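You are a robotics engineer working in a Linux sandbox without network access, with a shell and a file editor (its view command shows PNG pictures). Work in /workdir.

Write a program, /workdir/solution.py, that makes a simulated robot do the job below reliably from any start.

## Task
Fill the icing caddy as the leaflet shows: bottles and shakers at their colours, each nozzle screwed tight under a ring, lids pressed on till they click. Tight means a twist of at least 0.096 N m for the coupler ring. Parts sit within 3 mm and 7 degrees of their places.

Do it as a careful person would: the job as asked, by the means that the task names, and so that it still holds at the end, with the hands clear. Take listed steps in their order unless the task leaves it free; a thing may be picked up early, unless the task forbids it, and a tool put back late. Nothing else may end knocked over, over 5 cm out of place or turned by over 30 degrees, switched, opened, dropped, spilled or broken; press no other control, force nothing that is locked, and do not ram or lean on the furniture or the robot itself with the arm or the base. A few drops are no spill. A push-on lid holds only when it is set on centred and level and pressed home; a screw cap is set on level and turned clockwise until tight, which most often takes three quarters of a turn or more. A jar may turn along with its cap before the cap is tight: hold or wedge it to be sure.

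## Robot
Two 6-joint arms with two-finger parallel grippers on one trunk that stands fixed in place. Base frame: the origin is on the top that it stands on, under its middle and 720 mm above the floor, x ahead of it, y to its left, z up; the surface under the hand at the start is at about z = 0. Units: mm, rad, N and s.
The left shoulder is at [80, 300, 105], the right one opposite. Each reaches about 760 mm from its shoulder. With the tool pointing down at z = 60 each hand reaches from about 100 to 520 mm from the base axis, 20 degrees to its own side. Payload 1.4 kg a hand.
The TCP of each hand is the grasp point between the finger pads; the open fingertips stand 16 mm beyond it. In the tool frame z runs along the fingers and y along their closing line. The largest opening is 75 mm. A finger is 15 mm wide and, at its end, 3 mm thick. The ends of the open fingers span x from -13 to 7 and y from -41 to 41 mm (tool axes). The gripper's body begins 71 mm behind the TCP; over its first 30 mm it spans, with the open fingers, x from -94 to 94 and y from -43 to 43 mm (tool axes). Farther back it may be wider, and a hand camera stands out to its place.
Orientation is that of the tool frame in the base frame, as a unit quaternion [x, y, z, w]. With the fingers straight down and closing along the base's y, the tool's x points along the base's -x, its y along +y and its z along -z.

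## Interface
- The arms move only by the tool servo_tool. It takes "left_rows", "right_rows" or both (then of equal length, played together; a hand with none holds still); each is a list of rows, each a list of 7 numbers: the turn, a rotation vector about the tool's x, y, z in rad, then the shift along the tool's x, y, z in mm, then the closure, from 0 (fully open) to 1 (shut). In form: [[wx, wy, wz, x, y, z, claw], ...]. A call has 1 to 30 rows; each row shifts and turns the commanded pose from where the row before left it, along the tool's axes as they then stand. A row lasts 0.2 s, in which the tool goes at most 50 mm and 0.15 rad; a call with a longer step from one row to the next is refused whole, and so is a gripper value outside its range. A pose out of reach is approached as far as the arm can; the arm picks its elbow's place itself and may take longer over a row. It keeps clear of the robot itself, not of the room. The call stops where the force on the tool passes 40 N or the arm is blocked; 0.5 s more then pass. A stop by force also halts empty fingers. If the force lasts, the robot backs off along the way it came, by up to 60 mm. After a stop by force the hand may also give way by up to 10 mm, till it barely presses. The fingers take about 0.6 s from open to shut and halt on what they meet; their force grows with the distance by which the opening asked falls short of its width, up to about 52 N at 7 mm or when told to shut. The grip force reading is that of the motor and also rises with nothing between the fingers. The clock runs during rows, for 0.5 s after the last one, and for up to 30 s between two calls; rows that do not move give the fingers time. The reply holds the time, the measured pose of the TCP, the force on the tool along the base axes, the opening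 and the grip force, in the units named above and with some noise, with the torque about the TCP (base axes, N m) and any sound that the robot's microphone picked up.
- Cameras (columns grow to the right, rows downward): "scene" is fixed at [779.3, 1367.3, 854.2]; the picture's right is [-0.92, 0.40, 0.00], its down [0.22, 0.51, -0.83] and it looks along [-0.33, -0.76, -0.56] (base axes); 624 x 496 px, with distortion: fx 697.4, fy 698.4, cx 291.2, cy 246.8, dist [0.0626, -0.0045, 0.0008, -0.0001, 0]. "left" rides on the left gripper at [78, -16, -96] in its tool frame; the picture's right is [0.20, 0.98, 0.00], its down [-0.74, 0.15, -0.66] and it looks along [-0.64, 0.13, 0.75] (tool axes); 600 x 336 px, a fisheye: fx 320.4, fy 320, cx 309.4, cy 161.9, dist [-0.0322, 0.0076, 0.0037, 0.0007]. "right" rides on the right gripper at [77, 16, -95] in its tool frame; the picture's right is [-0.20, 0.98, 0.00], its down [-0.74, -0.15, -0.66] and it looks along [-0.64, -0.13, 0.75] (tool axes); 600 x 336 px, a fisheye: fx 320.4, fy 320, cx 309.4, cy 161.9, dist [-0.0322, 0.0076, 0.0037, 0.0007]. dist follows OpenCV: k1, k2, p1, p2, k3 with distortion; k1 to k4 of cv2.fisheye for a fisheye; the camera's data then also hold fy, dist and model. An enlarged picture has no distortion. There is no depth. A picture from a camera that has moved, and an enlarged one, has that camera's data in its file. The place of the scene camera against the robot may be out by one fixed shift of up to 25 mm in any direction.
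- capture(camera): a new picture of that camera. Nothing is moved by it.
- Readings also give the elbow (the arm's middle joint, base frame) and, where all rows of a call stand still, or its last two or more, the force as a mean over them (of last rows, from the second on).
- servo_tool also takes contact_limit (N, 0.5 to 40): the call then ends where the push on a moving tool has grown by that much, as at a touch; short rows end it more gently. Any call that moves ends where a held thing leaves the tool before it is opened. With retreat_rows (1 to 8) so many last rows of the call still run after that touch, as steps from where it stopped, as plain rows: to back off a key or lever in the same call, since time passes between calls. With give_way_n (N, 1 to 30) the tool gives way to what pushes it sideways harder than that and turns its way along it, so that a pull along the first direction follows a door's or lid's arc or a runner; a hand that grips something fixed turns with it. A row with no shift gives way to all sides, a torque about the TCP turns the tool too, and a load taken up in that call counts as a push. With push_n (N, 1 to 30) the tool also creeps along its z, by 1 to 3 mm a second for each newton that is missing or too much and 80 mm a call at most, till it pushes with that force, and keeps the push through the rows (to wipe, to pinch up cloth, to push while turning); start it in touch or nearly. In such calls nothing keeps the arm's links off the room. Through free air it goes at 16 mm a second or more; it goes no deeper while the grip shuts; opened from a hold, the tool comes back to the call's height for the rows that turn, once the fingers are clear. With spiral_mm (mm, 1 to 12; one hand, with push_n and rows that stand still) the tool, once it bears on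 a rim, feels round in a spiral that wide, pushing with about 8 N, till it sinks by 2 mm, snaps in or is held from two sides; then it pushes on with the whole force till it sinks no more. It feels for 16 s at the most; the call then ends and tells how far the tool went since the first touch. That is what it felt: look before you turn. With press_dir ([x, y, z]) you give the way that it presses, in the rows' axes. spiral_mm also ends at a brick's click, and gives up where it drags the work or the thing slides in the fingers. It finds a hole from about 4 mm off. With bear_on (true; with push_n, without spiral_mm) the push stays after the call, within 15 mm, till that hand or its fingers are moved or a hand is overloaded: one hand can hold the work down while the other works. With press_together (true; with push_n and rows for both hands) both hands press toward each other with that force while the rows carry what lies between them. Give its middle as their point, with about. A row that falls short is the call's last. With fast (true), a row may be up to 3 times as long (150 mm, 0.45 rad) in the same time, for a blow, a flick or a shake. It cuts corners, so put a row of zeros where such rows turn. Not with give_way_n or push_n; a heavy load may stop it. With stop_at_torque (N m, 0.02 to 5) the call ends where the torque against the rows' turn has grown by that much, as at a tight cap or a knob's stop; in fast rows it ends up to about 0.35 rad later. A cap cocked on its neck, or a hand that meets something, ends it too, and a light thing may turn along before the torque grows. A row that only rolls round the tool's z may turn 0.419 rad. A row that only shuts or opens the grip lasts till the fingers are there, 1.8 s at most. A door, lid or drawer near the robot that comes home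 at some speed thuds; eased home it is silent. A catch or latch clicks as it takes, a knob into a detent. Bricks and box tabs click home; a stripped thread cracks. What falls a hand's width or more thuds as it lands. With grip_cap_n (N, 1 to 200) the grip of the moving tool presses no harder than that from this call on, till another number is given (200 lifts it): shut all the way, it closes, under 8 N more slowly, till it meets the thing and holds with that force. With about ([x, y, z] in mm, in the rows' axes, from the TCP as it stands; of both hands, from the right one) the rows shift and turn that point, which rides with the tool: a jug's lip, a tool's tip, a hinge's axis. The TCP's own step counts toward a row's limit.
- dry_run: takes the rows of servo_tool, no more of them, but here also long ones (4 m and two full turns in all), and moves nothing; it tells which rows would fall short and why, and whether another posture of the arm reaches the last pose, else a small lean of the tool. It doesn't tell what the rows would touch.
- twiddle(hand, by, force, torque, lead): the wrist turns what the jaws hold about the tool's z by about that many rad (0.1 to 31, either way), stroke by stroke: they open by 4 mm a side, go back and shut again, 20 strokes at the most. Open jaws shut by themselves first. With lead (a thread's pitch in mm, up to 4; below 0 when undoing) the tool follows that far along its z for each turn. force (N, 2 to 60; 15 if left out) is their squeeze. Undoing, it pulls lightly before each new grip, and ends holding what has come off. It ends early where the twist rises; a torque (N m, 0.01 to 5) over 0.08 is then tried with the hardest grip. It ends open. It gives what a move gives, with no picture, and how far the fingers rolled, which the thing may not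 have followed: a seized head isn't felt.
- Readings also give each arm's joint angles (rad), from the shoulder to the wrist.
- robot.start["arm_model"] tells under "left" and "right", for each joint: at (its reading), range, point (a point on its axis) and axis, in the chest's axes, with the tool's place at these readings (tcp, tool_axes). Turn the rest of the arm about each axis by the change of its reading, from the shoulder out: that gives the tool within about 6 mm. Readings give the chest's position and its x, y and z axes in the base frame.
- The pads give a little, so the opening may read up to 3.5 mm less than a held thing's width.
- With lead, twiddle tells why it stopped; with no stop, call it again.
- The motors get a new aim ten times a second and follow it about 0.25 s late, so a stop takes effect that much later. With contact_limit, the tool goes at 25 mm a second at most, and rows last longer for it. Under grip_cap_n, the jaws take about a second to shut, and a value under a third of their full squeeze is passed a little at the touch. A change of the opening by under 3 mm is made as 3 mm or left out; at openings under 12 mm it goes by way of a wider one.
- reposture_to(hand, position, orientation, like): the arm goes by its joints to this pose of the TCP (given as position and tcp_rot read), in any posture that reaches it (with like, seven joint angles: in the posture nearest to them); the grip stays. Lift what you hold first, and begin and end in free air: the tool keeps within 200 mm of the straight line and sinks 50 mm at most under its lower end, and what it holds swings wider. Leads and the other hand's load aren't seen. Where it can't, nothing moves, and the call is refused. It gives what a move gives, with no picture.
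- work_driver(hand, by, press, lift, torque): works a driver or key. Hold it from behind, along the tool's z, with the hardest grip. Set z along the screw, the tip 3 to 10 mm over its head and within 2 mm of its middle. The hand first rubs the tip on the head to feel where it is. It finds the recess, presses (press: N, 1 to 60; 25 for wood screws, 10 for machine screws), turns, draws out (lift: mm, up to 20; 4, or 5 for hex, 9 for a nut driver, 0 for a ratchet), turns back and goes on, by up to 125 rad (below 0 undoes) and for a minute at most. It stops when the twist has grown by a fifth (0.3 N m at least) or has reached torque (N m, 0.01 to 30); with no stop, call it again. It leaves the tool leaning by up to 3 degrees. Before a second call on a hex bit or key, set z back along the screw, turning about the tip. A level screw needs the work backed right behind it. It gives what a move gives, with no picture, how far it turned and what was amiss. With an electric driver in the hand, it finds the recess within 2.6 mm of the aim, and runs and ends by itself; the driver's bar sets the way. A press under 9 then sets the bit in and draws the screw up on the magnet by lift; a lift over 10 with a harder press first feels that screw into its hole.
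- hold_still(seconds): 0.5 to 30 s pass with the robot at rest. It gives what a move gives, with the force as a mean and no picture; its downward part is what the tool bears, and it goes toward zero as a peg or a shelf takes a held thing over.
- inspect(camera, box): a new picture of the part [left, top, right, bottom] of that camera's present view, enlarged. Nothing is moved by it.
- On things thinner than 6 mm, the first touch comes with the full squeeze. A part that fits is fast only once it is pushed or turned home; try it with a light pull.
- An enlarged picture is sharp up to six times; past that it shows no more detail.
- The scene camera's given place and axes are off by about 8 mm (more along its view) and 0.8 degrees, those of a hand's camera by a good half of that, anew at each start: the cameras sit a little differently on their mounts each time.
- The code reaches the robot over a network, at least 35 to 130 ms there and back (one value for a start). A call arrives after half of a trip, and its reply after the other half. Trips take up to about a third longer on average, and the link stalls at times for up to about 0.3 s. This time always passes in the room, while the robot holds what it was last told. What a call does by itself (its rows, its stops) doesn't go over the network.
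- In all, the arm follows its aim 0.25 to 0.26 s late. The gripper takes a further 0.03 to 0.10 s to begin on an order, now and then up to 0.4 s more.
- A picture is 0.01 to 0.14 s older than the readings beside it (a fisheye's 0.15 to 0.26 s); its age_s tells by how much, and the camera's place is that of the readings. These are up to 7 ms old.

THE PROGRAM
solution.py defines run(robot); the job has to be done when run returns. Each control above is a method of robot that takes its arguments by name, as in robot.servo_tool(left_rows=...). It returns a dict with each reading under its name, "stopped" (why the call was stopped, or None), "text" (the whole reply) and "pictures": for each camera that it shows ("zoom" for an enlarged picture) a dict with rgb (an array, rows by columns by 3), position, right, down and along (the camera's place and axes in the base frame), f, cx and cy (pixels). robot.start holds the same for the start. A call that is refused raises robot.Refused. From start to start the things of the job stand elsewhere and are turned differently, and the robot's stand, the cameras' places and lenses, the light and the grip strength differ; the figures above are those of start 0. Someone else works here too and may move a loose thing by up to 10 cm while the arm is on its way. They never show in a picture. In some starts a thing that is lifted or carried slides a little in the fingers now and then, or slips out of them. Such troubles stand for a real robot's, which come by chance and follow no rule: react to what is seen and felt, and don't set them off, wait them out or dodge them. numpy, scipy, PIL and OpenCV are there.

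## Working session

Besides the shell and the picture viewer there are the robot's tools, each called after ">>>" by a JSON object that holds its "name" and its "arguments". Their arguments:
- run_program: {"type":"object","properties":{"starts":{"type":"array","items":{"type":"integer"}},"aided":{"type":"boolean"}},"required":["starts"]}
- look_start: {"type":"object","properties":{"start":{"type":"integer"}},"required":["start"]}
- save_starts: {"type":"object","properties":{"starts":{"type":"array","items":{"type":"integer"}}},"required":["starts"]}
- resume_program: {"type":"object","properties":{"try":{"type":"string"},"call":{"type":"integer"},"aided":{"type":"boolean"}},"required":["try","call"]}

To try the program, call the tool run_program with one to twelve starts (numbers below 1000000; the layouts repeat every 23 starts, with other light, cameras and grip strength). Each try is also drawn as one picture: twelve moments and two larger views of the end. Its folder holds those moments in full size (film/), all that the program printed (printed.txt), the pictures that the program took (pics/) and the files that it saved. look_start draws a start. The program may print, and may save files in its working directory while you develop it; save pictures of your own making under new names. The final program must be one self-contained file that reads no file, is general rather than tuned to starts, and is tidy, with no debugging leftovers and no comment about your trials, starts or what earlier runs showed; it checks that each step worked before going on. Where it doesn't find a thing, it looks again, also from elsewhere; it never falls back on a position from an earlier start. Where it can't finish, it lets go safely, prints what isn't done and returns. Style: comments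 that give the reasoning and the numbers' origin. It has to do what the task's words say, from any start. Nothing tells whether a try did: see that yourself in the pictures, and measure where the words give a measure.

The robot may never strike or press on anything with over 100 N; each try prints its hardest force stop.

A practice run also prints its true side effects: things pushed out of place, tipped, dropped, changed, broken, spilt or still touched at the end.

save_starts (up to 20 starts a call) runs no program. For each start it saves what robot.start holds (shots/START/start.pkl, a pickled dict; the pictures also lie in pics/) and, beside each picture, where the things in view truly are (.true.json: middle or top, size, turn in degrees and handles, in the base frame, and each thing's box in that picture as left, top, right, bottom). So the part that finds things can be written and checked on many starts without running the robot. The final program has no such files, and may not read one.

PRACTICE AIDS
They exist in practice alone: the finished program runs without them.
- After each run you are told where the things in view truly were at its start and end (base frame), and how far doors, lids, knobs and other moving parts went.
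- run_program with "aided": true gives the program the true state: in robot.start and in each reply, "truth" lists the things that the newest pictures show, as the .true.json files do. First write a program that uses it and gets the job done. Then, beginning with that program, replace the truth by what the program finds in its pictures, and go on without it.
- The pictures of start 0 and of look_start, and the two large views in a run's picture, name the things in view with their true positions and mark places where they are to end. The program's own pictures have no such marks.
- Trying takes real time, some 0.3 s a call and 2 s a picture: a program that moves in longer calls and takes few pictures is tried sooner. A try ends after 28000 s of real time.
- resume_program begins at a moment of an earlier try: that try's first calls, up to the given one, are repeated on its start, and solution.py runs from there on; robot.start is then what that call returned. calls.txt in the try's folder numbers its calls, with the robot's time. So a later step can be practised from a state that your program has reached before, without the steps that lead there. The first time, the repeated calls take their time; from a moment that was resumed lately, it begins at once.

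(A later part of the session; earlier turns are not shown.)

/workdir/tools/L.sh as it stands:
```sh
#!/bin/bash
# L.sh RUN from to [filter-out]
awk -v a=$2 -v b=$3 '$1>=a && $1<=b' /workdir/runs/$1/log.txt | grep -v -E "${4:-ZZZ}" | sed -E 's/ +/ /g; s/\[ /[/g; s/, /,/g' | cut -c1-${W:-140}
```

```bash
cd /workdir && tools/L.sh 022_start7 541 602 'route|CHECK' | sed -E 's/ M \[[^]]*\]//; s/ t [0-9.]+//' | head -90
```

```text
541 fit shaker 0.72 0.09 rot [-0.1 0. 0. ] xyz [0.5 0.1 -0.1]
541 fit lid 0.78 1.00 rot [-0.7 -0.1 0.1] xyz [0.5 0.1 -1.3]
541 placed [None,True] rot [0.6 0.1 -0.1] xyz [-0.1 -0.3 1.5]
541 PLAN lid of the purple shaker 2.8 at [349. -727.4 6. ] lean 0 w 34 q [-0.97,1.06,0.63,1.22,0.01,-0.07] tilt 14 halt None
542 move [-2. -2. -43. 16. 3. -1.] F [-1.3,3.5,0.0] open 46.2 gf 0.0 
543 fit lid 0.87 0.83 rot [0.4 -0.3 0.3] xyz [-0.2 -4.1 -1.7]
544 move [-2. -4. 2. -0. 1. -5.] F [0.7,-0.1,-0.3] open 46.2 gf 0.0 
545 move [3. 9. -15. 18. 1. -1.] F [1.5,-3.9,1.8] open 46.2 gf 0.1 
546 fit lid 0.84 1.00 rot [-0.4 0.1 0. ] xyz [0.8 2.3 -0.8]
546 pickmiss rot [0.5 0.4 0.1] xyz [-1.5 0.1 -2.7]
547 move [-2. -1. 13. -16. -1. 2.] F [2.2,-3.0,1.2] open 46.2 gf 0.1 
548 fit lid 0.84 1.00 rot [0.1 0.1 -0.2] xyz [0.5 -0.3 -1.2]
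548 pickmiss rot [-0.3 -0.2 -0.2] xyz [1.3 -2.8 -2.4]
549 move [-2. 2. -15. 9. -2. -2.] F [1.4,-2.3,0.6] open 46.2 gf 0.0 
550 fit lid 0.85 1.00 rot [-0.1 0.1 -0.1] xyz [0.3 0.5 0.3]
550 pickmiss rot [-0.2 -0.3 0.1] xyz [1.1 -1.9 2.8]
551 move [-1. 2. 7. -2. 1. -1.] F [1.3,-2.6,2.1] open 46.2 gf 0.0 
552 grip F [1.7,-2.6,0.5] open 33.5 gf 24.7 
553 move [-0. -2. -14. 2. -1. 0.] F [-2.7,3.7,-1.5] open 33.5 gf 24.8 
554 fit lid 0.86 0.91 rot [-0. 0.1 -0.1] xyz [0.1 -0.4 -1.2]
555 move [3. 6. 12. -4. 2. 6.] F [0.4,-1.5,0.4] open 33.5 gf 24.6 
556 fit lid 0.77 0.91 rot [0. 0.1 0. ] xyz [0.1 0. -0.6]
556 fit shaker 0.65 0.31 rot [-0.2 -0.2 -0.3] xyz [0.7 2.5 1.9]
557 move [0. -6. 8. -8. -4. -4.] F [0.4,-0.2,0.6] open 33.5 gf 24.1 
558 fit lid 0.77 0.91 rot [-0.1 0. -0. ] xyz [0. 0. -0.5]
558 fit shaker 0.71 0.40 rot [-0.2 -0. -0.1] xyz [-0.5 -1.1 -0.6]
558 hover rot [-0.2 -0.6 0.2] xyz [1.8 -0.8 12.1]
559 move [-0. -6. 4. -6. -2. 2.] F [-0.4,-0.1,0.9] open 33.5 gf 24.5 
560 fit lid 0.77 0.91 rot [0.1 0. 0. ] xyz [-0. -0. -0.2]
560 fit shaker 0.70 0.38 rot [-0.1 -0.1 -0.1] xyz [-0.2 -0.4 -0. ]
560 hover rot [-0.1 -0.5 -0.1] xyz [1.3 -0.5 12.2]
561 move [-2. 0. 2. -3. 0. -2.] F [-0.6,-0.4,0.0] open 33.5 gf 24.8 
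562 fit lid 0.74 0.91 rot [0.1 0. 0. ] xyz [0. -0. -0.1]
562 fit shaker 0.69 0.31 rot [0.2 -0. -0.1] xyz [0.3 -0.1 -0.1]
562 hover rot [-0.1 -0. -0.1] xyz [0. -1.1 10.6]
563 move [-3. -6. -28. 29. -8. 0.] F [-0.7,-1.0,11.7] open 33.5 gf 24.3 
564 fit lid 0.18 0.91 rot [1.1 -0.2 -0.2] xyz [0.2 0.9 0.2]
564 fit lid 0.18 0.91 rot [1.1 -0.2 -0.2] xyz [0.2 0.9 0.2]
565 fit lid 0.74 0.92 rot [9.8 -1.4 -1.6] xyz [-0.2 -0.2 -1.5]
565 pushed rot [6.2 7.1 0.2] xyz [1.9 -0.7 4.7]
566 move [1. 2. -9. 8. 5. 0.] F [0.9,-1.7,0.4] open 33.5 gf 24.2 
567 fit lid 0.70 0.92 rot [-0. 0.1 -0.1] xyz [0. -0.1 -0.4]
567 fit shaker 0.64 0.50 rot [-0.2 -0. -0.1] xyz [0.4 1. 1.5]
568 move [-2. 2. 1. 3. 3. -2.] F [-0.6,-0.5,1.1] open 33.5 gf 24.7 
569 fit lid 0.74 0.92 rot [0. 0. -0.1] xyz [0.1 0.1 -0.2]
569 fit shaker 0.67 0.36 rot [-0. -0. -0.1] xyz [-0. 0.1 0.3]
569 hover rot [-0.1 0.3 0. ] xyz [-0.5 -0.9 10.6]
570 move [1. -6. -30. 21. -2. 6.] F [-1.7,-0.4,11.7] open 33.5 gf 25.0 
571 fit lid 0.14 0.92 rot [0.2 -0.1 -0.1] xyz [0.1 0.6 -0.3]
571 fit lid 0.14 0.92 rot [0.2 -0.1 -0.1] xyz [0.1 0.6 -0.3]
572 fit lid 0.63 0.93 rot [9.9 -1.5 -1.6] xyz [-0.2 -0.2 -1.4]
572 pushed rot [5.9 6.6 -0.2] xyz [3.8 -2.7 5.9]
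573 move [2. -6. -6. 7. 3. 4.] F [2.1,-1.5,0.8] open 33.5 gf 25.1 
574 fit lid 0.63 0.93 rot [0.1 0. -0.2] xyz [-0. 0. -0.5]
574 fit shaker 0.60 0.62 rot [-0.1 -0. -0. ] xyz [0.4 1.1 2.6]
575 move [4. 6. 0. 0. 5. 4.] F [-0.5,-0.5,0.6] open 33.5 gf 25.1 
576 fit lid 0.69 0.93 rot [-0. 0. -0.2] xyz [0. 0. -0.3]
576 fit shaker 0.57 0.44 rot [-0.2 0.1 0.1] xyz [0.1 0. 0.8]
576 hover rot [0.2 0.5 -0.1] xyz [0.7 -0.1 10.4]
577 move [4. -0. -25. -15. 3. 3.] F [-1.3,0.9,8.4] open 33.5 gf 24.7 
578 fit lid 0.56 0.93 rot [3.4 -0.5 -0.7] xyz [-0. 0. 0.3]
578 pushed rot [0.2 0.1 -0.2] xyz [9. -7.5 6.5]
579 move [4. -3. -6. -8. 2. 4.] F [1.4,-1.9,0.3] open 33.5 gf 24.5 
580 fit lid 0.58 0.93 rot [1.1 -0.1 -0.2] xyz [-0.1 -0.1 -0.6]
580 fit shaker 0.59 0.76 rot [0.2 -0. -0. ] xyz [0.1 -0.5 0.7]
581 move [2. 6. 0. 0. 0. -1.] F [-0.2,-1.1,1.3] open 33.5 gf 24.6 
582 fit lid 0.64 0.93 rot [0.3 -0. -0.2] xyz [-0. 0.1 -0.4]
582 fit shaker 0.57 0.45 rot [-0.1 0.1 0. ] xyz [0.4 -0.6 0.6]
582 hover rot [0.3 0.5 0.1] xyz [0.1 -0. 10.3]
583 move [-2. -9. -20. -16. 1. 2.] F [-1.9,0.7,7.4] open 33.5 gf 24.6 
584 fit lid 0.51 0.93 rot [1.4 -0.2 -0.3] xyz [0. 0.1 -0. ]
584 pushed rot [-0.8 -1.2 0. ] xyz [8.5 -6.3 7.4]
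585 move [5. -13. 18. -12. 4. 3.] F [-0.8,-0.7,-1.7] open 33.5 gf 24.7 
586 fit lid 0.55 0.93 rot [0.2 0. -0. ] xyz [0. -0. -0.5]
586 fit shaker 0.56 0.45 rot [-0.4 0. 0.1] xyz [0.4 2.3 1.7]
586 TROUBLE the lid of the purple shaker does not go in
587 move [1. -12. 22. -15. -0. 4.] F [-0.5,-0.1,-1.3] open 33.5 gf 24.4 
587 PLAN lid of the purple shaker 3.0 at [432.2 -637.9 6. ] lean 0 w 34 q [-0.73,0.98,0.8,1.17,0.14,0.52] tilt 14 halt None
588 move [1. -9. -8. 4. -4. -3.] F [-3.1,3.2,-0.9] open 45.5 gf 0.1 
589 fit lid 0.80 0.92 rot [-0.4 -0.5 0.6] xyz [0.9 4.6 2. ]
590 move [-2. 0. -13. 13. -1. 0.] F [-1.1,2.0,-0.3] open 45.5 gf 0.1 
591 move [1. 7. -2. 2. -1. 0.] F [1.8,-2.6,2.1] open 45.5 gf 0.0 
592 fit lid 0.80 0.53 rot [0.1 0.1 -0.2] xyz [-0.4 -0.9 -2.5]
592 pickmiss rot [-0.1 -0. -0.2] xyz [0.3 -3.4 -2.3]
593 move [-5. 8. -5. 5. -3. -4.] F [2.0,-2.0,1.0] open 45.5 gf 0.1 
594 fit lid 0.79 0.56 rot [-0.2 0.2 -0. ] xyz [2.1 -0.4 -1.6]
594 pickmiss rot [0.2 0.3 -0.1] xyz [-1.2 -2. -2.6]
595 move [-3. 7. -3. 0. -1. 2.] F [2.6,-3.5,0.8] open 45.5 gf 0.1 
596 fit lid 0.85 0.56 rot [-0. -0.1 -0.2] xyz [-1.2 0.5 -0.8]
596 pickmiss rot [0.2 -0.1 -0.1] xyz [1.9 -0.7 -2.6]
```

```bash
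cd /workdir && ls && wc -l src/*.py exp/*.py
```

```text
exp
pics
runs
shots
solution.py
src
start0
tools
v
   135 src/a_geometry.py
   221 src/b_shapes.py
    44 src/bb_kinds.py
   222 src/c_vision.py
   203 src/d_arm.py
   190 src/e_world.py
    81 src/ee_room.py
    97 src/ef_pilot.py
   257 src/f_eyes.py
    97 src/g_plan.py
   331 src/h_job.py
     6 src/i_run.py
    51 exp/a1.py
    20 exp/a2.py
    18 exp/a3.py
    37 exp/a4.py
    72 exp/base.py
    55 exp/devlog.py
    34 exp/e1.py
    42 exp/e2.py
    33 exp/e3.py
    26 exp/e4.py
    28 exp/e5.py
    19 exp/e6.py
    23 exp/e7.py
    18 exp/e8.py
     6 exp/e9.py
    43 exp/f1.py
    57 exp/g1.py
    16 exp/g2.py
    26 exp/h1.py
    21 exp/h2.py
    17 exp/h3.py
    20 exp/h4.py
    23 exp/h5.py
    10 exp/h6.py
    16 exp/h7.py
    33 exp/k1.py
    24 exp/k2.py
    27 exp/k3.py
    20 exp/m1.py
     9 exp/main.py
    20 exp/shapes0.py
    12 exp/t1.py
    14 exp/t2.py
     5 exp/t3.py
    20 exp/t4.py
    65 exp/vis0.py
  2864 total
```

```bash
cd /workdir && cat src/h_job.py
```

```text
# ---------------------------------------------------------------------------------------------
# The job
# ---------------------------------------------------------------------------------------------
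class Place:
    """Where a part is set on: at a point of the caddy, or of the part in the place under it.

    entry is how far above that seat the part could catch on a rim, clear how far above it the
    part passes over everything there, and sink how much farther it is screwed or pressed down.
    """

    def __init__(self, name, kind, under, at, entry, clear=0.0, sink=0.0, label=None):
        self.name, self.kind, self.under, self.at = name, kind, under, at
        self.entry, self.clear, self.sink, self.label = entry, max(entry, clear), sink, label
        self.part, self.done = None, False

    def support(self, world):
        return self.under.part if self.under else world.caddy

    def seat(self, world):
        return world.pose(self.support(world)) @ pose(p=self.at)

    def surroundings(self, world):
        """Points round the place, enough for a picture to show what the place belongs to."""
        return circle(25 if self.under else 45, apply(self.seat(world), UP * self.entry), 8)[0]

    def filled(self):
        """Whether the part is where it is to end, by the task's 3 mm and 7 degrees."""
        return norm(self.part.local[:3, 3] - self.at + UP * self.sink) < 3 and lean(self.part.local) < 7 * DEG


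def leaflet():
    """The places, step by step as the leaflet has them. The heights follow from the parts'
    shapes; those at which a ring meets its thread and a lid its catch were measured."""
    depth = CADDY.height - CADDY.floor
    bottles = [Place(f"{colour} bottle", BOTTLES, None, at - UP * depth, depth, label=i)
               for i, (colour, at) in enumerate(zip(("pink", "blue", "green", "orange"), CADDY.squares))]
    shakers = [Place(f"{colour} shaker", SHAKERS, None, at - UP * depth, depth, label=i)
               for i, (colour, at) in enumerate(zip(("red", "purple", "brown"), CADDY.rounds), 4)]
    nozzles = [Place(f"nozzle of the {b.name}", NOZZLES, b, UP * 78, 8) for b in bottles]
    rings = [Place(f"ring of the {b.name}", RINGS, b, UP * 75.5, 8, clear=34.5, sink=7) for b in bottles]
    lids = [Place(f"lid of the {s.name}", LIDS, s, UP * 45.5, 6.5, sink=1) for s in shakers]
    return [bottles, nozzles, rings, shakers, lids]


class Hand:
    """What the hand does with a part."""

    SQUEEZE = 25  # N: holds any part well, and is half of what the fingers can do
    TWIST = 0.16  # N m: the 0.096 asked for, and a margin for the friction in the reading
    THREAD = 2.3  # mm a turn: a ring sinks by 7 mm in three turns

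    def __init__(self, eyes, planner):
        self.eyes, self.planner, self.pilot = eyes, planner, eyes.pilot
        self.world, self.arm = eyes.world, eyes.world.arm
        self.band = None  # by which the last part was taken

    def line_up(self, thing, wanted):
        """Check that the open fingers stand round a part as wanted() has it, and mend that.
        The pads are 12 mm wide, and their tips stand some 3 mm over a flange or the table."""
        world = self.world
        for _ in range(3):
            world.loosen(thing, spread(0, 0, 0.5, 0.7))
            if self.eyes.look(thing) == [False]:
                return False
            miss = step_between(wanted(), world.pose(world.hand))
            log("pickmiss", miss)
            if norm(miss[3:5]) < 2.2 and abs(miss[5]) < 1.5:
                break
            self.pilot.settle(wanted(), 5)
        return True

    def pick(self, thing, band, tool):
        world, pilot, arm = self.world, self.pilot, self.arm
        self.band, planned, rise = band, world.pose(thing), self.rise_over(thing, tool)

        def wanted():
            T = world.pose(thing)
            if thing.kind is not BOTTLES:  # a round part's spin means nothing
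                T = pose(turn_onto(planned[:3, 2], T[:3, 2]) @ planned[:3, :3], T[:3, 3])
            return T @ inverse(planned) @ tool

        pilot.travel(pilot.reach(shifted(tool, UP * rise)), band.width + 2 * Planner.ROOM)
        world.loosen(thing, spread(0, 2, 2, 0))
        there = self.eyes.look(thing) == [True]
        if there:
            pilot.straight(shifted(wanted(), UP * (rise - 12)), 0.3)
            pilot.straight(wanted(), 0.2)
        if not (there and self.line_up(thing, wanted)):
            world.lose(thing)
            raise Trouble(f"a {thing.kind.name} is no longer where it was")
        arm.grip(1.0, grip_cap_n=self.SQUEEZE)
        log("grip", arm.reply)
        if abs(arm.opening - band.width) > 5:
            self.let_go()
            world.lose(thing)
            raise Trouble(f"the fingers missed a {thing.kind.name}")
        # The pads centre the part between them and turn it square to them.
        held = world.relative(thing, world.hand)[0]
        pad = apply(inverse(held), UP * (Gripper.TIP - 5))[2] * UP
        R = turn_onto(held[:3, 2], unit(held[:3, 2] * [1, 0, 1])) @ held[:3, :3]
        if len(band.tools[0]) == 4:
            R = R @ about(2, wrap(bearing(R[1]), np.pi / 2))
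        world.put(thing, pose(R, apply(held, pad) * [1, 0, 1] - R @ pad),
                  np.diag(np.square([0.6 * DEG, 2 * DEG, 1 * DEG, 1.2, 0.3, 1.0])), world.hand)
        world.held = thing
        pilot.rise(20, 0.25)
        self.check_hold()

    def check_hold(self, *others, also=()):
        """See how the part sits in the fingers; it may have slid along the pads or pivoted.
        Tells whether the other things were seen in the same picture."""
        thing = self.world.held
        for slid in (0.3, 4):
            self.world.loosen(thing, np.diag(np.square([0, slid * 2 * DEG, 0, slid, 0, slid])))
            held, *seen = self.eyes.look(thing, *others, also=also)
            if held:
                return all(seen)
        raise Trouble(f"the {thing.kind.name} is not to be seen in the fingers")

    def let_go(self):
        """Ease the push, and open."""
        self.arm.push(UP * 0)
        self.world.held = None
        self.arm.grip(1 - (self.band.width + 2 * Planner.ROOM) / Arm.OPEN)

    def rise_over(self, thing, tool):
        """How far a tool has to rise for its fingertips to be well clear of a part."""
        top = apply(self.world.pose(thing), thing.shape.skin)[:, 2].max()
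        return max(top + 15 - apply(tool, UP * Gripper.TIP)[2], 28)

    def set_down(self, T):
        """Set the held part down on the mat, in a pose like T."""
        world, pilot, thing = self.world, self.pilot, self.world.held
        T = self.planner.delivery(thing, T, self.band, 0)
        if T is None:
            raise Trouble(f"the {thing.kind.name} cannot be set down as it is held")
        pilot.travel(pilot.reach(shifted(T, UP * 22) @ inverse(thing.local)))
        with contextlib.suppress(Trouble):
            self.check_hold()
        pilot.straight(shifted(T, UP * 6) @ inverse(thing.local), 0.2)
        pilot.straight(shifted(T, UP * -2.5) @ inverse(thing.local), 0.1, learn=False)
        T, rise = world.pose(thing), self.rise_over(thing, world.pose(world.hand))
        log("down", T)
        if lean(T) < 0.7:
            T = pose(turn_onto(T[:3, 2], UP) @ T[:3, :3], T[:3, 3])
        world.put(thing, *world.resting(thing.kind, T, 4))
        self.let_go()
        pilot.rise(rise)
        if self.eyes.look(thing) != [True]:
            world.lose(thing)

    def insert(self, place):
        """Bring the held part over its place, and lower it in. Chamfers and the soft arm
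        forgive about 2 mm; the last look has to show it well within that."""
        world, pilot, thing = self.world, self.pilot, self.world.held
        support = place.support(world)
        T = self.planner.delivery(thing, place.seat(world), self.band, place.entry + 3)
        if T is None:
            raise Trouble(f"the {place.name} cannot be put in as it is held")
        spin = inverse(place.seat(world)) @ T

        def tool(height):
            return shifted(place.seat(world), UP * height) @ spin @ inverse(thing.local)

        def miss():
            return step_between(place.seat(world) @ spin, world.pose(thing))

        def look():
            world.loosen(support, spread(0.2 * bool(place.under), 0.1, 0.2, 0))
            if not self.check_hold(support, also=[place.surroundings(world)]):
                raise Trouble(f"the place of the {place.name} is not to be seen")

        pilot.travel(pilot.reach(tool(place.clear + 16)))
        look()
        if place.clear > place.entry:
            pilot.straight(tool(place.clear + 3), 0.2)
            pilot.straight(tool(place.entry + 14), 0.15)
        for _ in range(4):
            for _ in range(4):
                pilot.settle(tool(place.entry + 5), 5)
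                look()
                log("hover", miss())
                if norm(miss()[3:5]) < 1.3:
                    break
            pilot.straight(tool(-4), 0.08, learn=False)
            self.check_hold()
            log("pushed", miss(), self.arm.reply)
            if miss()[5] < 3.2:
                return spin
            pilot.straight(tool(place.entry + 8), 0.2, learn=False)
            look()
        raise Trouble(f"the {place.name} does not go in")

    def press(self):
        """Press the held lid on, harder and harder till it clicks. The task gives 30 N at most."""
        self.arm.grip(1.0, grip_cap_n=200)
        for force in (14, 19, 23, 27, 33):
            self.arm.push(-UP * force)
            log("reply", self.arm.reply)
            if any(sound in str(self.arm.reply.get("heard")) for sound in ("snap", "click")):
                return True
        return False

    def screw(self, place):
        """Turn a ring that is on its thread till the twist is there twice running."""
        world, ring, stops = self.world, place.part, 0
        for _ in range(6):
            grasp = self.band.tools[0, 0]  # straight from above, at the roll that the hand has
            way = bearing(world.relative(world.hand, ring)[0][:3, 0]) - bearing(grasp[:3, 0])

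            def wanted():
                return pose(world.pose(ring.parent)[:3, :3], world.pose(ring)[:3, 3]) \
                    @ pose(about(2, way + bearing(ring.local[:3, 0]))) @ grasp

            self.pilot.straight(wanted(), 0.2)
            self.line_up(ring, wanted)
            left = max(ring.local[2, 3] - place.at[2] + place.sink, 0) / self.THREAD * 2 * np.pi
            reply = self.arm.twiddle(by=min(left + 6, 26), torque=self.TWIST, lead=self.THREAD)
            log("reply", reply)
            rolled = reply["fingers rolled"]
            height = max(ring.local[2, 3] - rolled / (2 * np.pi) * self.THREAD, place.at[2] - place.sink)
            world.put(ring, shifted(ring.local, UP * (height - ring.local[2, 3])), spread(1, 1, 0.5, 2), ring.parent)
            self.eyes.look(ring.parent, ring, also=[place.surroundings(world)])
            log("ring", ring.local[:3, 3])
            stops = (stops * (rolled < 0.4) + 1) * ("torque asked for" in str(reply["stopped"]))
            if stops == 2:
                return True
        return False

    def fit(self, place):
        """Put the held part in its place and make it fast."""
        world, thing = self.world, self.world.held
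        spin = self.insert(place)
        if place.kind is LIDS and not self.press():
            raise Trouble(f"the {place.name} does not click")
        world.put(thing, pose(p=place.at) @ spin, spread(1.5, 2, 0.8, 1.5), place.support(world))
        place.part = thing
        self.let_go()
        fast = place.kind is not RINGS or self.screw(place)
        self.pilot.rise(self.rise_over(thing, world.pose(world.hand)) + place.clear - place.entry)
        seen = self.eyes.look(place.support(world), thing, also=[place.surroundings(world)])
        log("placed", seen, step_between(pose(p=place.at - UP * place.sink) @ spin, thing.local))
        if not seen[1]:
            place.part = None
            world.lose(thing)
            raise Trouble(f"the {place.name} did not stay in its place")
        place.done = fast and place.filled()
        if not place.done:
            raise Trouble(f"the {place.name} does not sit right")


class Job:
    def __init__(self, robot):
        scene = robot.start["pictures"]["scene"]
        eye, along = np.array(scene["position"]), np.array(scene["along"])
        middle = eye - along * eye[2] / along[2]  # the scene camera is aimed at the work
        self.arm = Arm(robot, "left" if middle[1] > 0 else "right")
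        self.world = World(self.arm, robot.start)
        self.room = Room(self.world, robot.start)
        self.pilot = Pilot(self.world, self.room)
        self.eyes, self.planner = Eyes(robot, self.pilot), Planner(self.pilot)
        self.hand = Hand(self.eyes, self.planner)
        self.steps = leaflet()

    def begin(self):
        arm, base = self.arm, self.arm.chain.base * [1, 1, 0]
        arm.follow(([[arm.q[0], -0.15, 1.5, 1.4, 0, 0]], 1))  # straight up and back from the start
        self.eyes.look_at_fingers()
        self.eyes.find_caddy([base + 340 * heading(b * DEG) for b in (-25, 0, -55, 30, 60, -85)])
        self.room.unknown = 110
        self.eyes.search(KINDS)
        self.room.unknown = 0

    def choose(self, places):
        """The easiest next move toward filling one of these places."""
        kind = places[0].kind
        parts = self.world.loose(kind)
        if not parts:
            raise Trouble(f"no {kind.name} is to be found")
        if places[0].label is None:
            pairs = [(part, places[0]) for part in parts]
        else:
            apart = [[norm(part.colour - self.eyes.labels[place.label]) for place in places] for part in parts]
            log("colours", np.round(apart, 2).tolist())
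            pairs = [(parts[i], places[j]) for i, j in zip(*linear_sum_assignment(np.square(apart)))]
        plans = [(*self.planner.plan(part, place, False), part, place) for part, place in pairs]
        if min(plan[0] for plan in plans) > 2 * Planner.HALT:
            plans += [(*self.planner.plan(part, place, True), part, place) for part, place in pairs]
        cost, *plan = min(plans, key=lambda plan: plan[0])
        log("plan", cost, plan)
        if np.isinf(cost):
            raise Trouble(f"no {kind.name} can be reached")
        return plan

    def advance(self, places):
        """Move one part on: into its place, or to where it can be taken better."""
        world, kind = self.world, places[0].kind
        if world.lost is not None or not world.loose(kind):
            self.eyes.search([kind], world.lost)
            world.lost = None
        band, tool, halt, thing, place = self.choose(places)
        self.hand.pick(thing, band, tool)
        if halt is None:
            self.hand.fit(place)
        else:
            self.hand.set_down(halt)

    def recover(self):
        """Get clear after a trouble, and put down what is held."""
        world = self.world
        with contextlib.suppress(Trouble):
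            self.pilot.rise(45)
        if world.held:
            with contextlib.suppress(Trouble):
                self.hand.set_down(next(self.planner.halts(world.held))[0])

    def complete(self, places):
        for _ in range(6 * len(places)):
            log("checkpoint")
            todo = [p for p in places if not p.part and (not p.under or p.under.done)]
            if not todo:
                return
            try:
                self.advance(todo)
            except Trouble as trouble:
                print(trouble)
                log("TROUBLE", trouble)
                self.recover()

    def finish(self):
        self.pilot.lookout(self.world.caddy.local[:3, 3], 380)
```

```bash
cd /workdir && cat src/a_geometry.py src/bb_kinds.py src/d_arm.py
```

```text
import contextlib
import itertools

import cv2
import numpy as np
from scipy.ndimage import gaussian_filter1d, minimum_filter
from scipy.optimize import linear_sum_assignment
from scipy.spatial.transform import Rotation

cv2.setNumThreads(1)  # the pictures are small, and the room's clock runs on processor time

# ---------------------------------------------------------------------------------------------
# Geometry. A pose is a 4 x 4 matrix; lengths are in mm and angles in rad. A "step" is a small
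# change of a pose: a rotation vector about the pose's own origin, then a shift (parent's axes).
# ---------------------------------------------------------------------------------------------
DEG = np.pi / 180
UP = np.array([0.0, 0.0, 1.0])


def dot(a, b):
    return np.einsum("...i,...i->...", a, b)


def norm(v):
    return np.sqrt(dot(v, v))


def unit(v):
    v = np.asarray(v, float)
    return v / np.maximum(norm(v), 1e-12)[..., None]


def wrap(angle, period=2 * np.pi):
    return (angle + period / 2) % period - period / 2


def bearing(v):
    return np.arctan2(v[1], v[0])


def heading(angle):
    return np.array([np.cos(angle), np.sin(angle), 0.0])


def rotation(vector):
    return cv2.Rodrigues(np.asarray(vector, float))[0]


def about(axis, angle):
    """Rotation about coordinate axis 0, 1 or 2; the angle may be an array."""
    c, s = np.cos(angle), np.sin(angle)
    i, j = (axis + 1) % 3, (axis + 2) % 3
    R = np.zeros(np.shape(angle) + (3, 3))
    R[..., axis, axis] = 1
    R[..., i, i], R[..., i, j], R[..., j, i], R[..., j, j] = c, -s, s, c
    return R


def turn_onto(a, b):
    """The least rotation that takes the unit vector a onto b."""
    axis = np.cross(a, b)
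    if norm(axis) < 1e-9:
        axis = np.cross(a, [0.6, 0.8, 0.0] if abs(a[2]) > 0.5 else UP)
    return rotation(unit(axis) * np.arctan2(norm(np.cross(a, b)), a @ b))


def pose(R=np.eye(3), p=(0.0, 0.0, 0.0)):
    R, p = np.asarray(R), np.asarray(p)
    T = np.zeros(np.broadcast_shapes(R.shape[:-2], p.shape[:-1]) + (4, 4))
    T[..., :3, :3], T[..., :3, 3], T[..., 3, 3] = R, p, 1
    return T


def inverse(T):
    return pose(T[:3, :3].T, -T[:3, :3].T @ T[:3, 3])


def apply(T, points):
    """Points moved by a pose, or by each of an array of poses."""
    shift = T[:3, 3] if T.ndim == 2 else T[..., None, :3, 3]
    return np.asarray(points, float) @ np.swapaxes(T[..., :3, :3], -1, -2) + shift


def shifted(T, shift):
    T = T.copy()
    T[..., :3, 3] += shift
    return T


def stepped(T, step):
    return pose(rotation(step[:3]) @ T[:3, :3], T[:3, 3] + step[3:])


def step_between(A, B):
    turn = Rotation.from_matrix(B[:3, :3] @ A[:3, :3].T).as_rotvec()
    return np.r_[turn, B[:3, 3] - A[:3, 3]]


def lean(T):
    """Angle between a pose's z axis and the vertical."""
    return np.arccos(np.clip(T[2, 2], -1, 1))


def spread(tilt=0.0, spin=0.0, across=0.0, height=0.0):
    """Covariance of a step from its standard deviations, in degrees and mm."""
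    return np.diag(np.square([tilt * DEG, tilt * DEG, spin * DEG, across, across, height]))


def in_axes(covariance, R):
    """A step's covariance after its axes have been turned by R."""
    B = np.kron(np.eye(2), R)
    return B @ covariance @ B.T


def box_distance(points, half):
    d = np.abs(points) - half
    return norm(np.maximum(d, 0)) + np.minimum(d.max(-1), 0)


def segment_distance(points, a, b):
    t = np.clip(dot(points - a, b - a) / dot(b - a, b - a), 0, 1)
    return norm(points - a - t[..., None] * (b - a))


def polygon_distance(points, corners):
    """Signed distance of plane points from a polygon, negative inside."""
    distance = np.full(points.shape[:-1], np.inf)
    inside = np.zeros(points.shape[:-1], bool)
    x, y = points[..., 0], points[..., 1]
    for a, b in zip(corners, np.roll(corners, -1, 0)):
        distance = np.minimum(distance, segment_distance(points, a, b))
        if a[1] != b[1]:
            crossing = a[0] + (y - a[1]) * (b[0] - a[0]) / (b[1] - a[1])
            inside ^= ((a[1] > y) != (b[1] > y)) & (x < crossing)
    return np.where(inside, -distance, distance)
def laid(shape, tilt, turn):
    """The pose of a shape that leans by tilt toward the bearing turn (degrees) and touches z = 0."""
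    T = pose(about(2, turn * DEG) @ about(1, tilt * DEG))
    return shifted(T, -UP * apply(T, shape.skin)[:, 2].min())


class Band:
    """A belt round a part by which it is held, from the height low up.

    tools holds the tool's poses in the part's frame, by pitch and by spin about the part's axis.
    At a pitch of 0 the fingers point along that axis; at a positive one the camera is uppermost.
    """

    def __init__(self, width, low, bite, pitches, spins=24):
        self.width, self.pitches = width, np.array(pitches) * DEG
        # The axis crosses the pads bite mm behind their ends, which are 12.6 mm wide.
        middle = low + np.maximum(bite * np.cos(self.pitches), 0) + 6.3 * np.abs(np.sin(self.pitches))
        R = about(1, np.pi + self.pitches)
        tools = pose(R, middle[:, None] * UP - R @ [0.5, 0, Gripper.TIP - bite])
        self.tools = pose(about(2, np.arange(spins) * 2 * np.pi / spins)) @ tools[:, None]


class Kind:
    """A kind of part: how many there are, how one may rest, and where it is held."""

    def __init__(self, name, shape, count, paint, bands, tilts, rights, turns=(0,)):
        self.name, self.shape, self.count, self.bands = name, shape, count, bands
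        self.paint = circle(paint[0], UP * paint[1], 16)[0]  # points that show its colour
        self.tilts = tilts  # the leans at which it rests when it does not stand, in degrees
        self.rights = rights  # let go at this lean, half of that at which it tips, it stands up
        self.standing = [laid(shape, 0, turn) for turn in turns]
        self.fallen = [[laid(shape, tilt, turn) for turn in range(0, 360, 15 if tilt < 180 else 360)]
                       for tilt in tilts]


PITCHES = [0] + [side * p for p in (7, 14, *range(21, 120, 7)) for side in (-1, 1)]
BOTTLES = Kind("bottle", BOTTLE, 4, (17, 52), [Band(40, 38, 12, PITCHES, 4),
                                               Band(24.6, 64.5, 6, range(-70, 30, 7))],
               [90], 8, range(0, 90, 15))
NOZZLES = Kind("nozzle", NOZZLE, 4, (3, 20), [Band(19.4, 3.8, 4.5, PITCHES)], [104.5], 25)
RINGS = Kind("ring", RING, 4, (14, 13), [Band(34.1, 3.5, 5, PITCHES + [140, -140])], [90, 180], 25)
SHAKERS = Kind("shaker", SHAKER, 3, (8, 34), [Band(32, 26, 6, PITCHES)], [90], 8)
LIDS = Kind("lid", LID, 3, (12, 11), [Band(34, 3, 5, PITCHES + [140, -140])], [90, 180], 25, (0, 22))
KINDS = (BOTTLES, NOZZLES, RINGS, SHAKERS, LIDS)
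# ---------------------------------------------------------------------------------------------
# The arm: its links, and moves that allow for the friction of its joints
# ---------------------------------------------------------------------------------------------
def tool_pose(reply, side):
    return pose(Rotation.from_quat(reply[side + "_tcp_rot"]).as_matrix(), reply[side + "_position"])


class Chain:
    """An arm's links, as robot.start["arm_model"] gives them. Joints: swing, shoulder, elbow,
    wrist pitch, wrist yaw and roll, counted alike on both arms. Arrays of poses are taken too."""

    SHOULDER, UPPER, FORE, WRIST = 20.0, 264.03, 252.22, 74.02
    CROOK = 0.24  # the forearm's line lies off the elbow's zero by this angle
    TCP = np.array([44.0, 0.0, 166.28])  # from the wrist's centre, so off the roll axis
    LOW = np.array([-2.5, -1.535, CROOK + 0.2, -1.535, -1.535, -2.059])
    HIGH = np.array([2.5, 2.059, 3.054, 1.535, 1.535, 2.059])

    def __init__(self, side):
        self.base = np.array([60.0, 300.0 if side == "left" else -300.0, 105.0])
        self.tilt = np.eye(3)  # of the whole arm

    def links(self, q):
        """The shoulder, the elbow, the wrist's two joints, and the tool's pose."""
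        q = np.moveaxis(q, -1, 0)
        swing, pitch = self.tilt @ about(2, q[0]), q[1] + q[2] + q[3]
        points = [self.base + self.SHOULDER * swing[..., 0]]
        for length, angle in ((self.UPPER, q[1]), (self.FORE, q[1] + q[2] - self.CROOK),
                              (self.WRIST, pitch)):
            points.append(points[-1] + length * (swing @ about(1, angle))[..., 2])
        R = swing @ about(1, pitch) @ about(0, q[4]) @ about(2, q[5])
        return *points, pose(R, points[-1] + R @ self.TCP)

    def tool(self, q):
        return self.links(q)[-1]

    def joints(self, T):
        """The joint angles of a tool pose; not a number where it lies too far off."""
        wrist = (T[..., :3, 3] - T[..., :3, :3] @ self.TCP - self.base) @ self.tilt
        swing = np.arctan2(wrist[..., 1], wrist[..., 0])
        M = about(2, -swing) @ self.tilt.T @ T[..., :3, :3]
        pitch = np.arctan2(M[..., 0, 2], M[..., 2, 2]) % (2 * np.pi)
        out = norm(wrist[..., :2]) - self.SHOULDER - self.WRIST * np.sin(pitch)
        shoulder, elbow = self.fold(out, wrist[..., 2] - self.WRIST * np.cos(pitch))
        return np.stack([swing, shoulder, elbow, pitch - shoulder - elbow,
                         -np.arcsin(np.clip(M[..., 1, 2], -1, 1)),
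                         np.arctan2(M[..., 1, 0], M[..., 1, 1])], -1)

    def fold(self, out, up):
        """The shoulder's and elbow's angles that bring the forearm's end so far from the shoulder."""
        cosine = (out ** 2 + up ** 2 - self.UPPER ** 2 - self.FORE ** 2) / (2 * self.UPPER * self.FORE)
        bend = np.arccos(np.where(np.abs(cosine) < 1, cosine, np.nan))
        offset = np.arctan2(self.FORE * np.sin(bend), self.UPPER + self.FORE * np.cos(bend))
        return np.arctan2(out, up) - offset, bend + self.CROOK

    def raised(self, q, lift, outward):
        """Postures with the wrist moved up and outward. The hand keeps its pitch while it can."""
        swing, shoulder, elbow, pitch, yaw, roll = np.moveaxis(q, -1, 0)
        fore, pitch = shoulder + elbow - self.CROOK, shoulder + elbow + pitch
        up = self.UPPER * np.cos(shoulder) + self.FORE * np.cos(fore) + lift
        out = self.UPPER * np.sin(shoulder) + self.FORE * np.sin(fore) + outward
        farthest = np.sqrt(np.maximum((self.UPPER + self.FORE - 0.5) ** 2 - up ** 2, 0))
        shoulder, elbow = self.fold(np.minimum(out, farthest), up)
        pitch = np.minimum(pitch - shoulder - elbow, np.maximum(q[..., 3], self.HIGH[3] - 0.04))
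        return np.stack(np.broadcast_arrays(swing, shoulder, elbow, pitch, yaw, roll), -1)

    def leeway(self, q):
        """The least angle from a joint to its stop; negative where there is no such posture."""
        return np.nan_to_num(np.minimum(q - self.LOW, self.HIGH - q).min(-1), nan=-1.0)

    def axes(self, q):
        """Each joint's axis, and a point on it."""
        shoulder, elbow, pitch, yaw, T = self.links(q)
        across = self.tilt @ heading(q[0] + np.pi / 2)
        axes = [self.tilt @ UP, across, across, across, np.cross(across, unit(yaw - pitch)), T[:3, 2]]
        return np.array(axes), np.array([self.base, shoulder, elbow, pitch, yaw, yaw])

    def motion(self, q):
        """The tool's step for a turn of each joint, as columns."""
        axes, points = self.axes(q)
        return np.r_[axes.T, np.cross(axes, self.tool(q)[:3, 3] - points).T]

    def load(self, q):
        """Gravity's torque (N m) on each joint, from a rough guess at the links' masses."""
        axes, points = self.axes(q)
        masses = ((1, 1.5, points[1:3].mean(0)), (2, 1.0, points[2:4].mean(0)), (3, 0.9, points[4]),
                  (5, 0.5, apply(self.tool(q), [-40, 0, -95])))
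        return sum((np.arange(6) <= last) * (np.cross(at - points, -9.81e-3 * kg * UP) * axes).sum(1)
                   for last, kg, at in masses)


class Arm:
    """Moves an arm so that its readings come to the joint angles asked.

    Friction holds a joint until the command leads it by a lag of 10 to 20 mrad, which is 4 to
    8 mm at the tool. So the command is led by that lag, the way that the joint is to move. The
    lag, and an offset that is alike both ways, are learnt from where each move ends.
    """

    OPEN = 75.0
    STRIDE, TURN = 48.0, 0.145  # just under the most that a row may shift and turn
    BACKLASH = np.array([0.3, 0.3, 0.3, 0.5, 0.5, 1.2]) * DEG  # travel that takes up the play
    STIFFNESS = np.array([80, 80, 80, 10, 10, 10])  # N m per rad, from the force readings

    def __init__(self, robot, side):
        self.robot, self.side, self.chain = robot, side, Chain(side)
        self.closure, self.play, self.on_move = 0.0, np.zeros(6), None
        self.lag, self.offset = np.array([7, 14, 17, 19, 15, 15]) * 1e-3, np.zeros(6)
        self.q = None
        self.read(robot.start)
        self.command, self.adrift = self.tool, False

    def read(self, reply, passed=()):
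        """Take in a reply; passed holds joint angles that the arm went through on its way."""
        self.reply = reply
        self.opening = reply[self.side + "_opening"]
        self.tool = tool_pose(reply, self.side)
        q, play = self.chain.joints(self.tool), self.play
        steps = np.diff([q if self.q is None else self.q, *passed, q], axis=0)
        for step in steps:
            self.play = np.clip(self.play + 2 * step / self.BACKLASH, -1, 1)
        self.q = q
        if self.on_move:
            self.on_move(np.abs(steps).sum(), np.abs(self.play - play))

    def send(self, commands, passed=(), **options):
        """Command these joint angles row by row. False if the robot stopped short."""
        rows = []
        if self.adrift:
            self.take_over()
        for T in self.chain.tool(np.clip(commands, self.chain.LOW + 0.004, self.chain.HIGH - 0.004)):
            step = step_between(self.command, T)
            count = int(max(norm(step[3:]) / self.STRIDE, norm(step[:3]) / self.TURN)) + 1
            for _ in range(count):
                back = self.command[:3, :3].T / count
                rows.append([*(back @ step[:3]), *(back @ step[3:]), self.closure])
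                self.command = stepped(self.command, step / count)
        for i in range(0, len(rows), 30):
            part = {self.side + "_rows": np.array(rows[i:i + 30]).tolist()}
            reply = self.robot.servo_tool(**part, **options)
            if reply["stopped"]:
                break
        self.read(reply, () if reply["stopped"] else passed)
        self.adrift |= bool(reply["stopped"])
        return not reply["stopped"]

    def take_over(self):
        """Rows count from the robot's last command. Once the robot has moved by itself that is
        not known, so it is set anew, to where the tool stands."""
        self.command = self.tool
        with contextlib.suppress(self.robot.Refused):
            self.read(self.robot.reposture_to(
                hand=self.side, position=self.tool[:3, 3].tolist(),
                orientation=Rotation.from_matrix(self.tool[:3, :3]).as_quat().tolist(),
                like=self.reply[self.side + "_joint angles"]))
            self.adrift = False

    def timed(self, path, pace):
        """Joint angles a row apart along a path, easing in and out; pace is a share of full speed."""
        path = np.concatenate([np.linspace(a, b, 6, endpoint=False) for a, b in zip(path, path[1:])]
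                              + [path[-1:]])
        T = self.chain.tool(path)
        turns = Rotation.from_matrix(T[1:, :3, :3] @ T[:-1, :3, :3].transpose(0, 2, 1)).magnitude()
        rows = np.maximum(norm(np.diff(T[:, :3, 3], axis=0)) / self.STRIDE, turns / self.TURN)
        rows = np.r_[0, np.cumsum(rows + 1e-9)] / (0.92 * pace)
        k = np.arange(int(rows[-1]) + 3)
        speed = np.minimum(np.minimum((k + 1) / 2, (k[::-1] + 0.5) / 3), 1)
        at = np.cumsum(speed) / speed.sum() * rows[-1]
        return np.stack([np.interp(at, rows, joint) for joint in path.T], 1)

    def follow(self, *legs, learn=True, **options):
        """Go along legs, each a path of joint angles and a pace, with a halt after each."""
        here, rows = self.q, []
        for path, pace in legs:
            rows.append(self.timed(np.vstack([here, path]), pace))
            here = rows[-1][-1]
        ways = []
        for start, leg in zip([self.q] + [leg[-1] for leg in rows], rows):
            # A joint that has next to no way to go is left in the middle of its friction.
            ways.append(np.sign(np.diff(np.vstack([start, leg]), axis=0))
                        * (np.ptp(np.vstack([start, leg]), axis=0) > 1e-3))
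        rows, ways = np.vstack(rows), np.vstack(ways)
        arrived = self.send(rows + self.offset + self.lag * ways, rows[:-1], **options)
        if arrived and learn:
            self.adrift |= np.abs(here - self.q).max() > 0.06  # far more than friction explains
            short = np.clip(here - self.q, -0.02, 0.02) * np.abs(ways[-1])
            self.offset += 0.4 * short
            self.lag = np.clip(self.lag + 0.15 * short * ways[-1], 0.002, 0.03)
        return arrived

    def push(self, force):
        """Command each joint as far past where it stands as it takes to exert this force (N)."""
        turn = self.chain.motion(self.q)[3:].T @ force / 1000 / self.STIFFNESS
        return self.send([self.q + self.offset + turn] * 3)

    def twiddle(self, **options):
        self.read(self.robot.twiddle(hand=self.side, **options))
        self.closure, self.adrift = 1 - min(self.opening / self.OPEN, 1), True
        return self.reply

    def grip(self, closure, **options):
        self.closure = closure
        row = {self.side + "_rows": [[0.0] * 6 + [float(closure)]]}
        self.read(self.robot.servo_tool(**row, **options))
```

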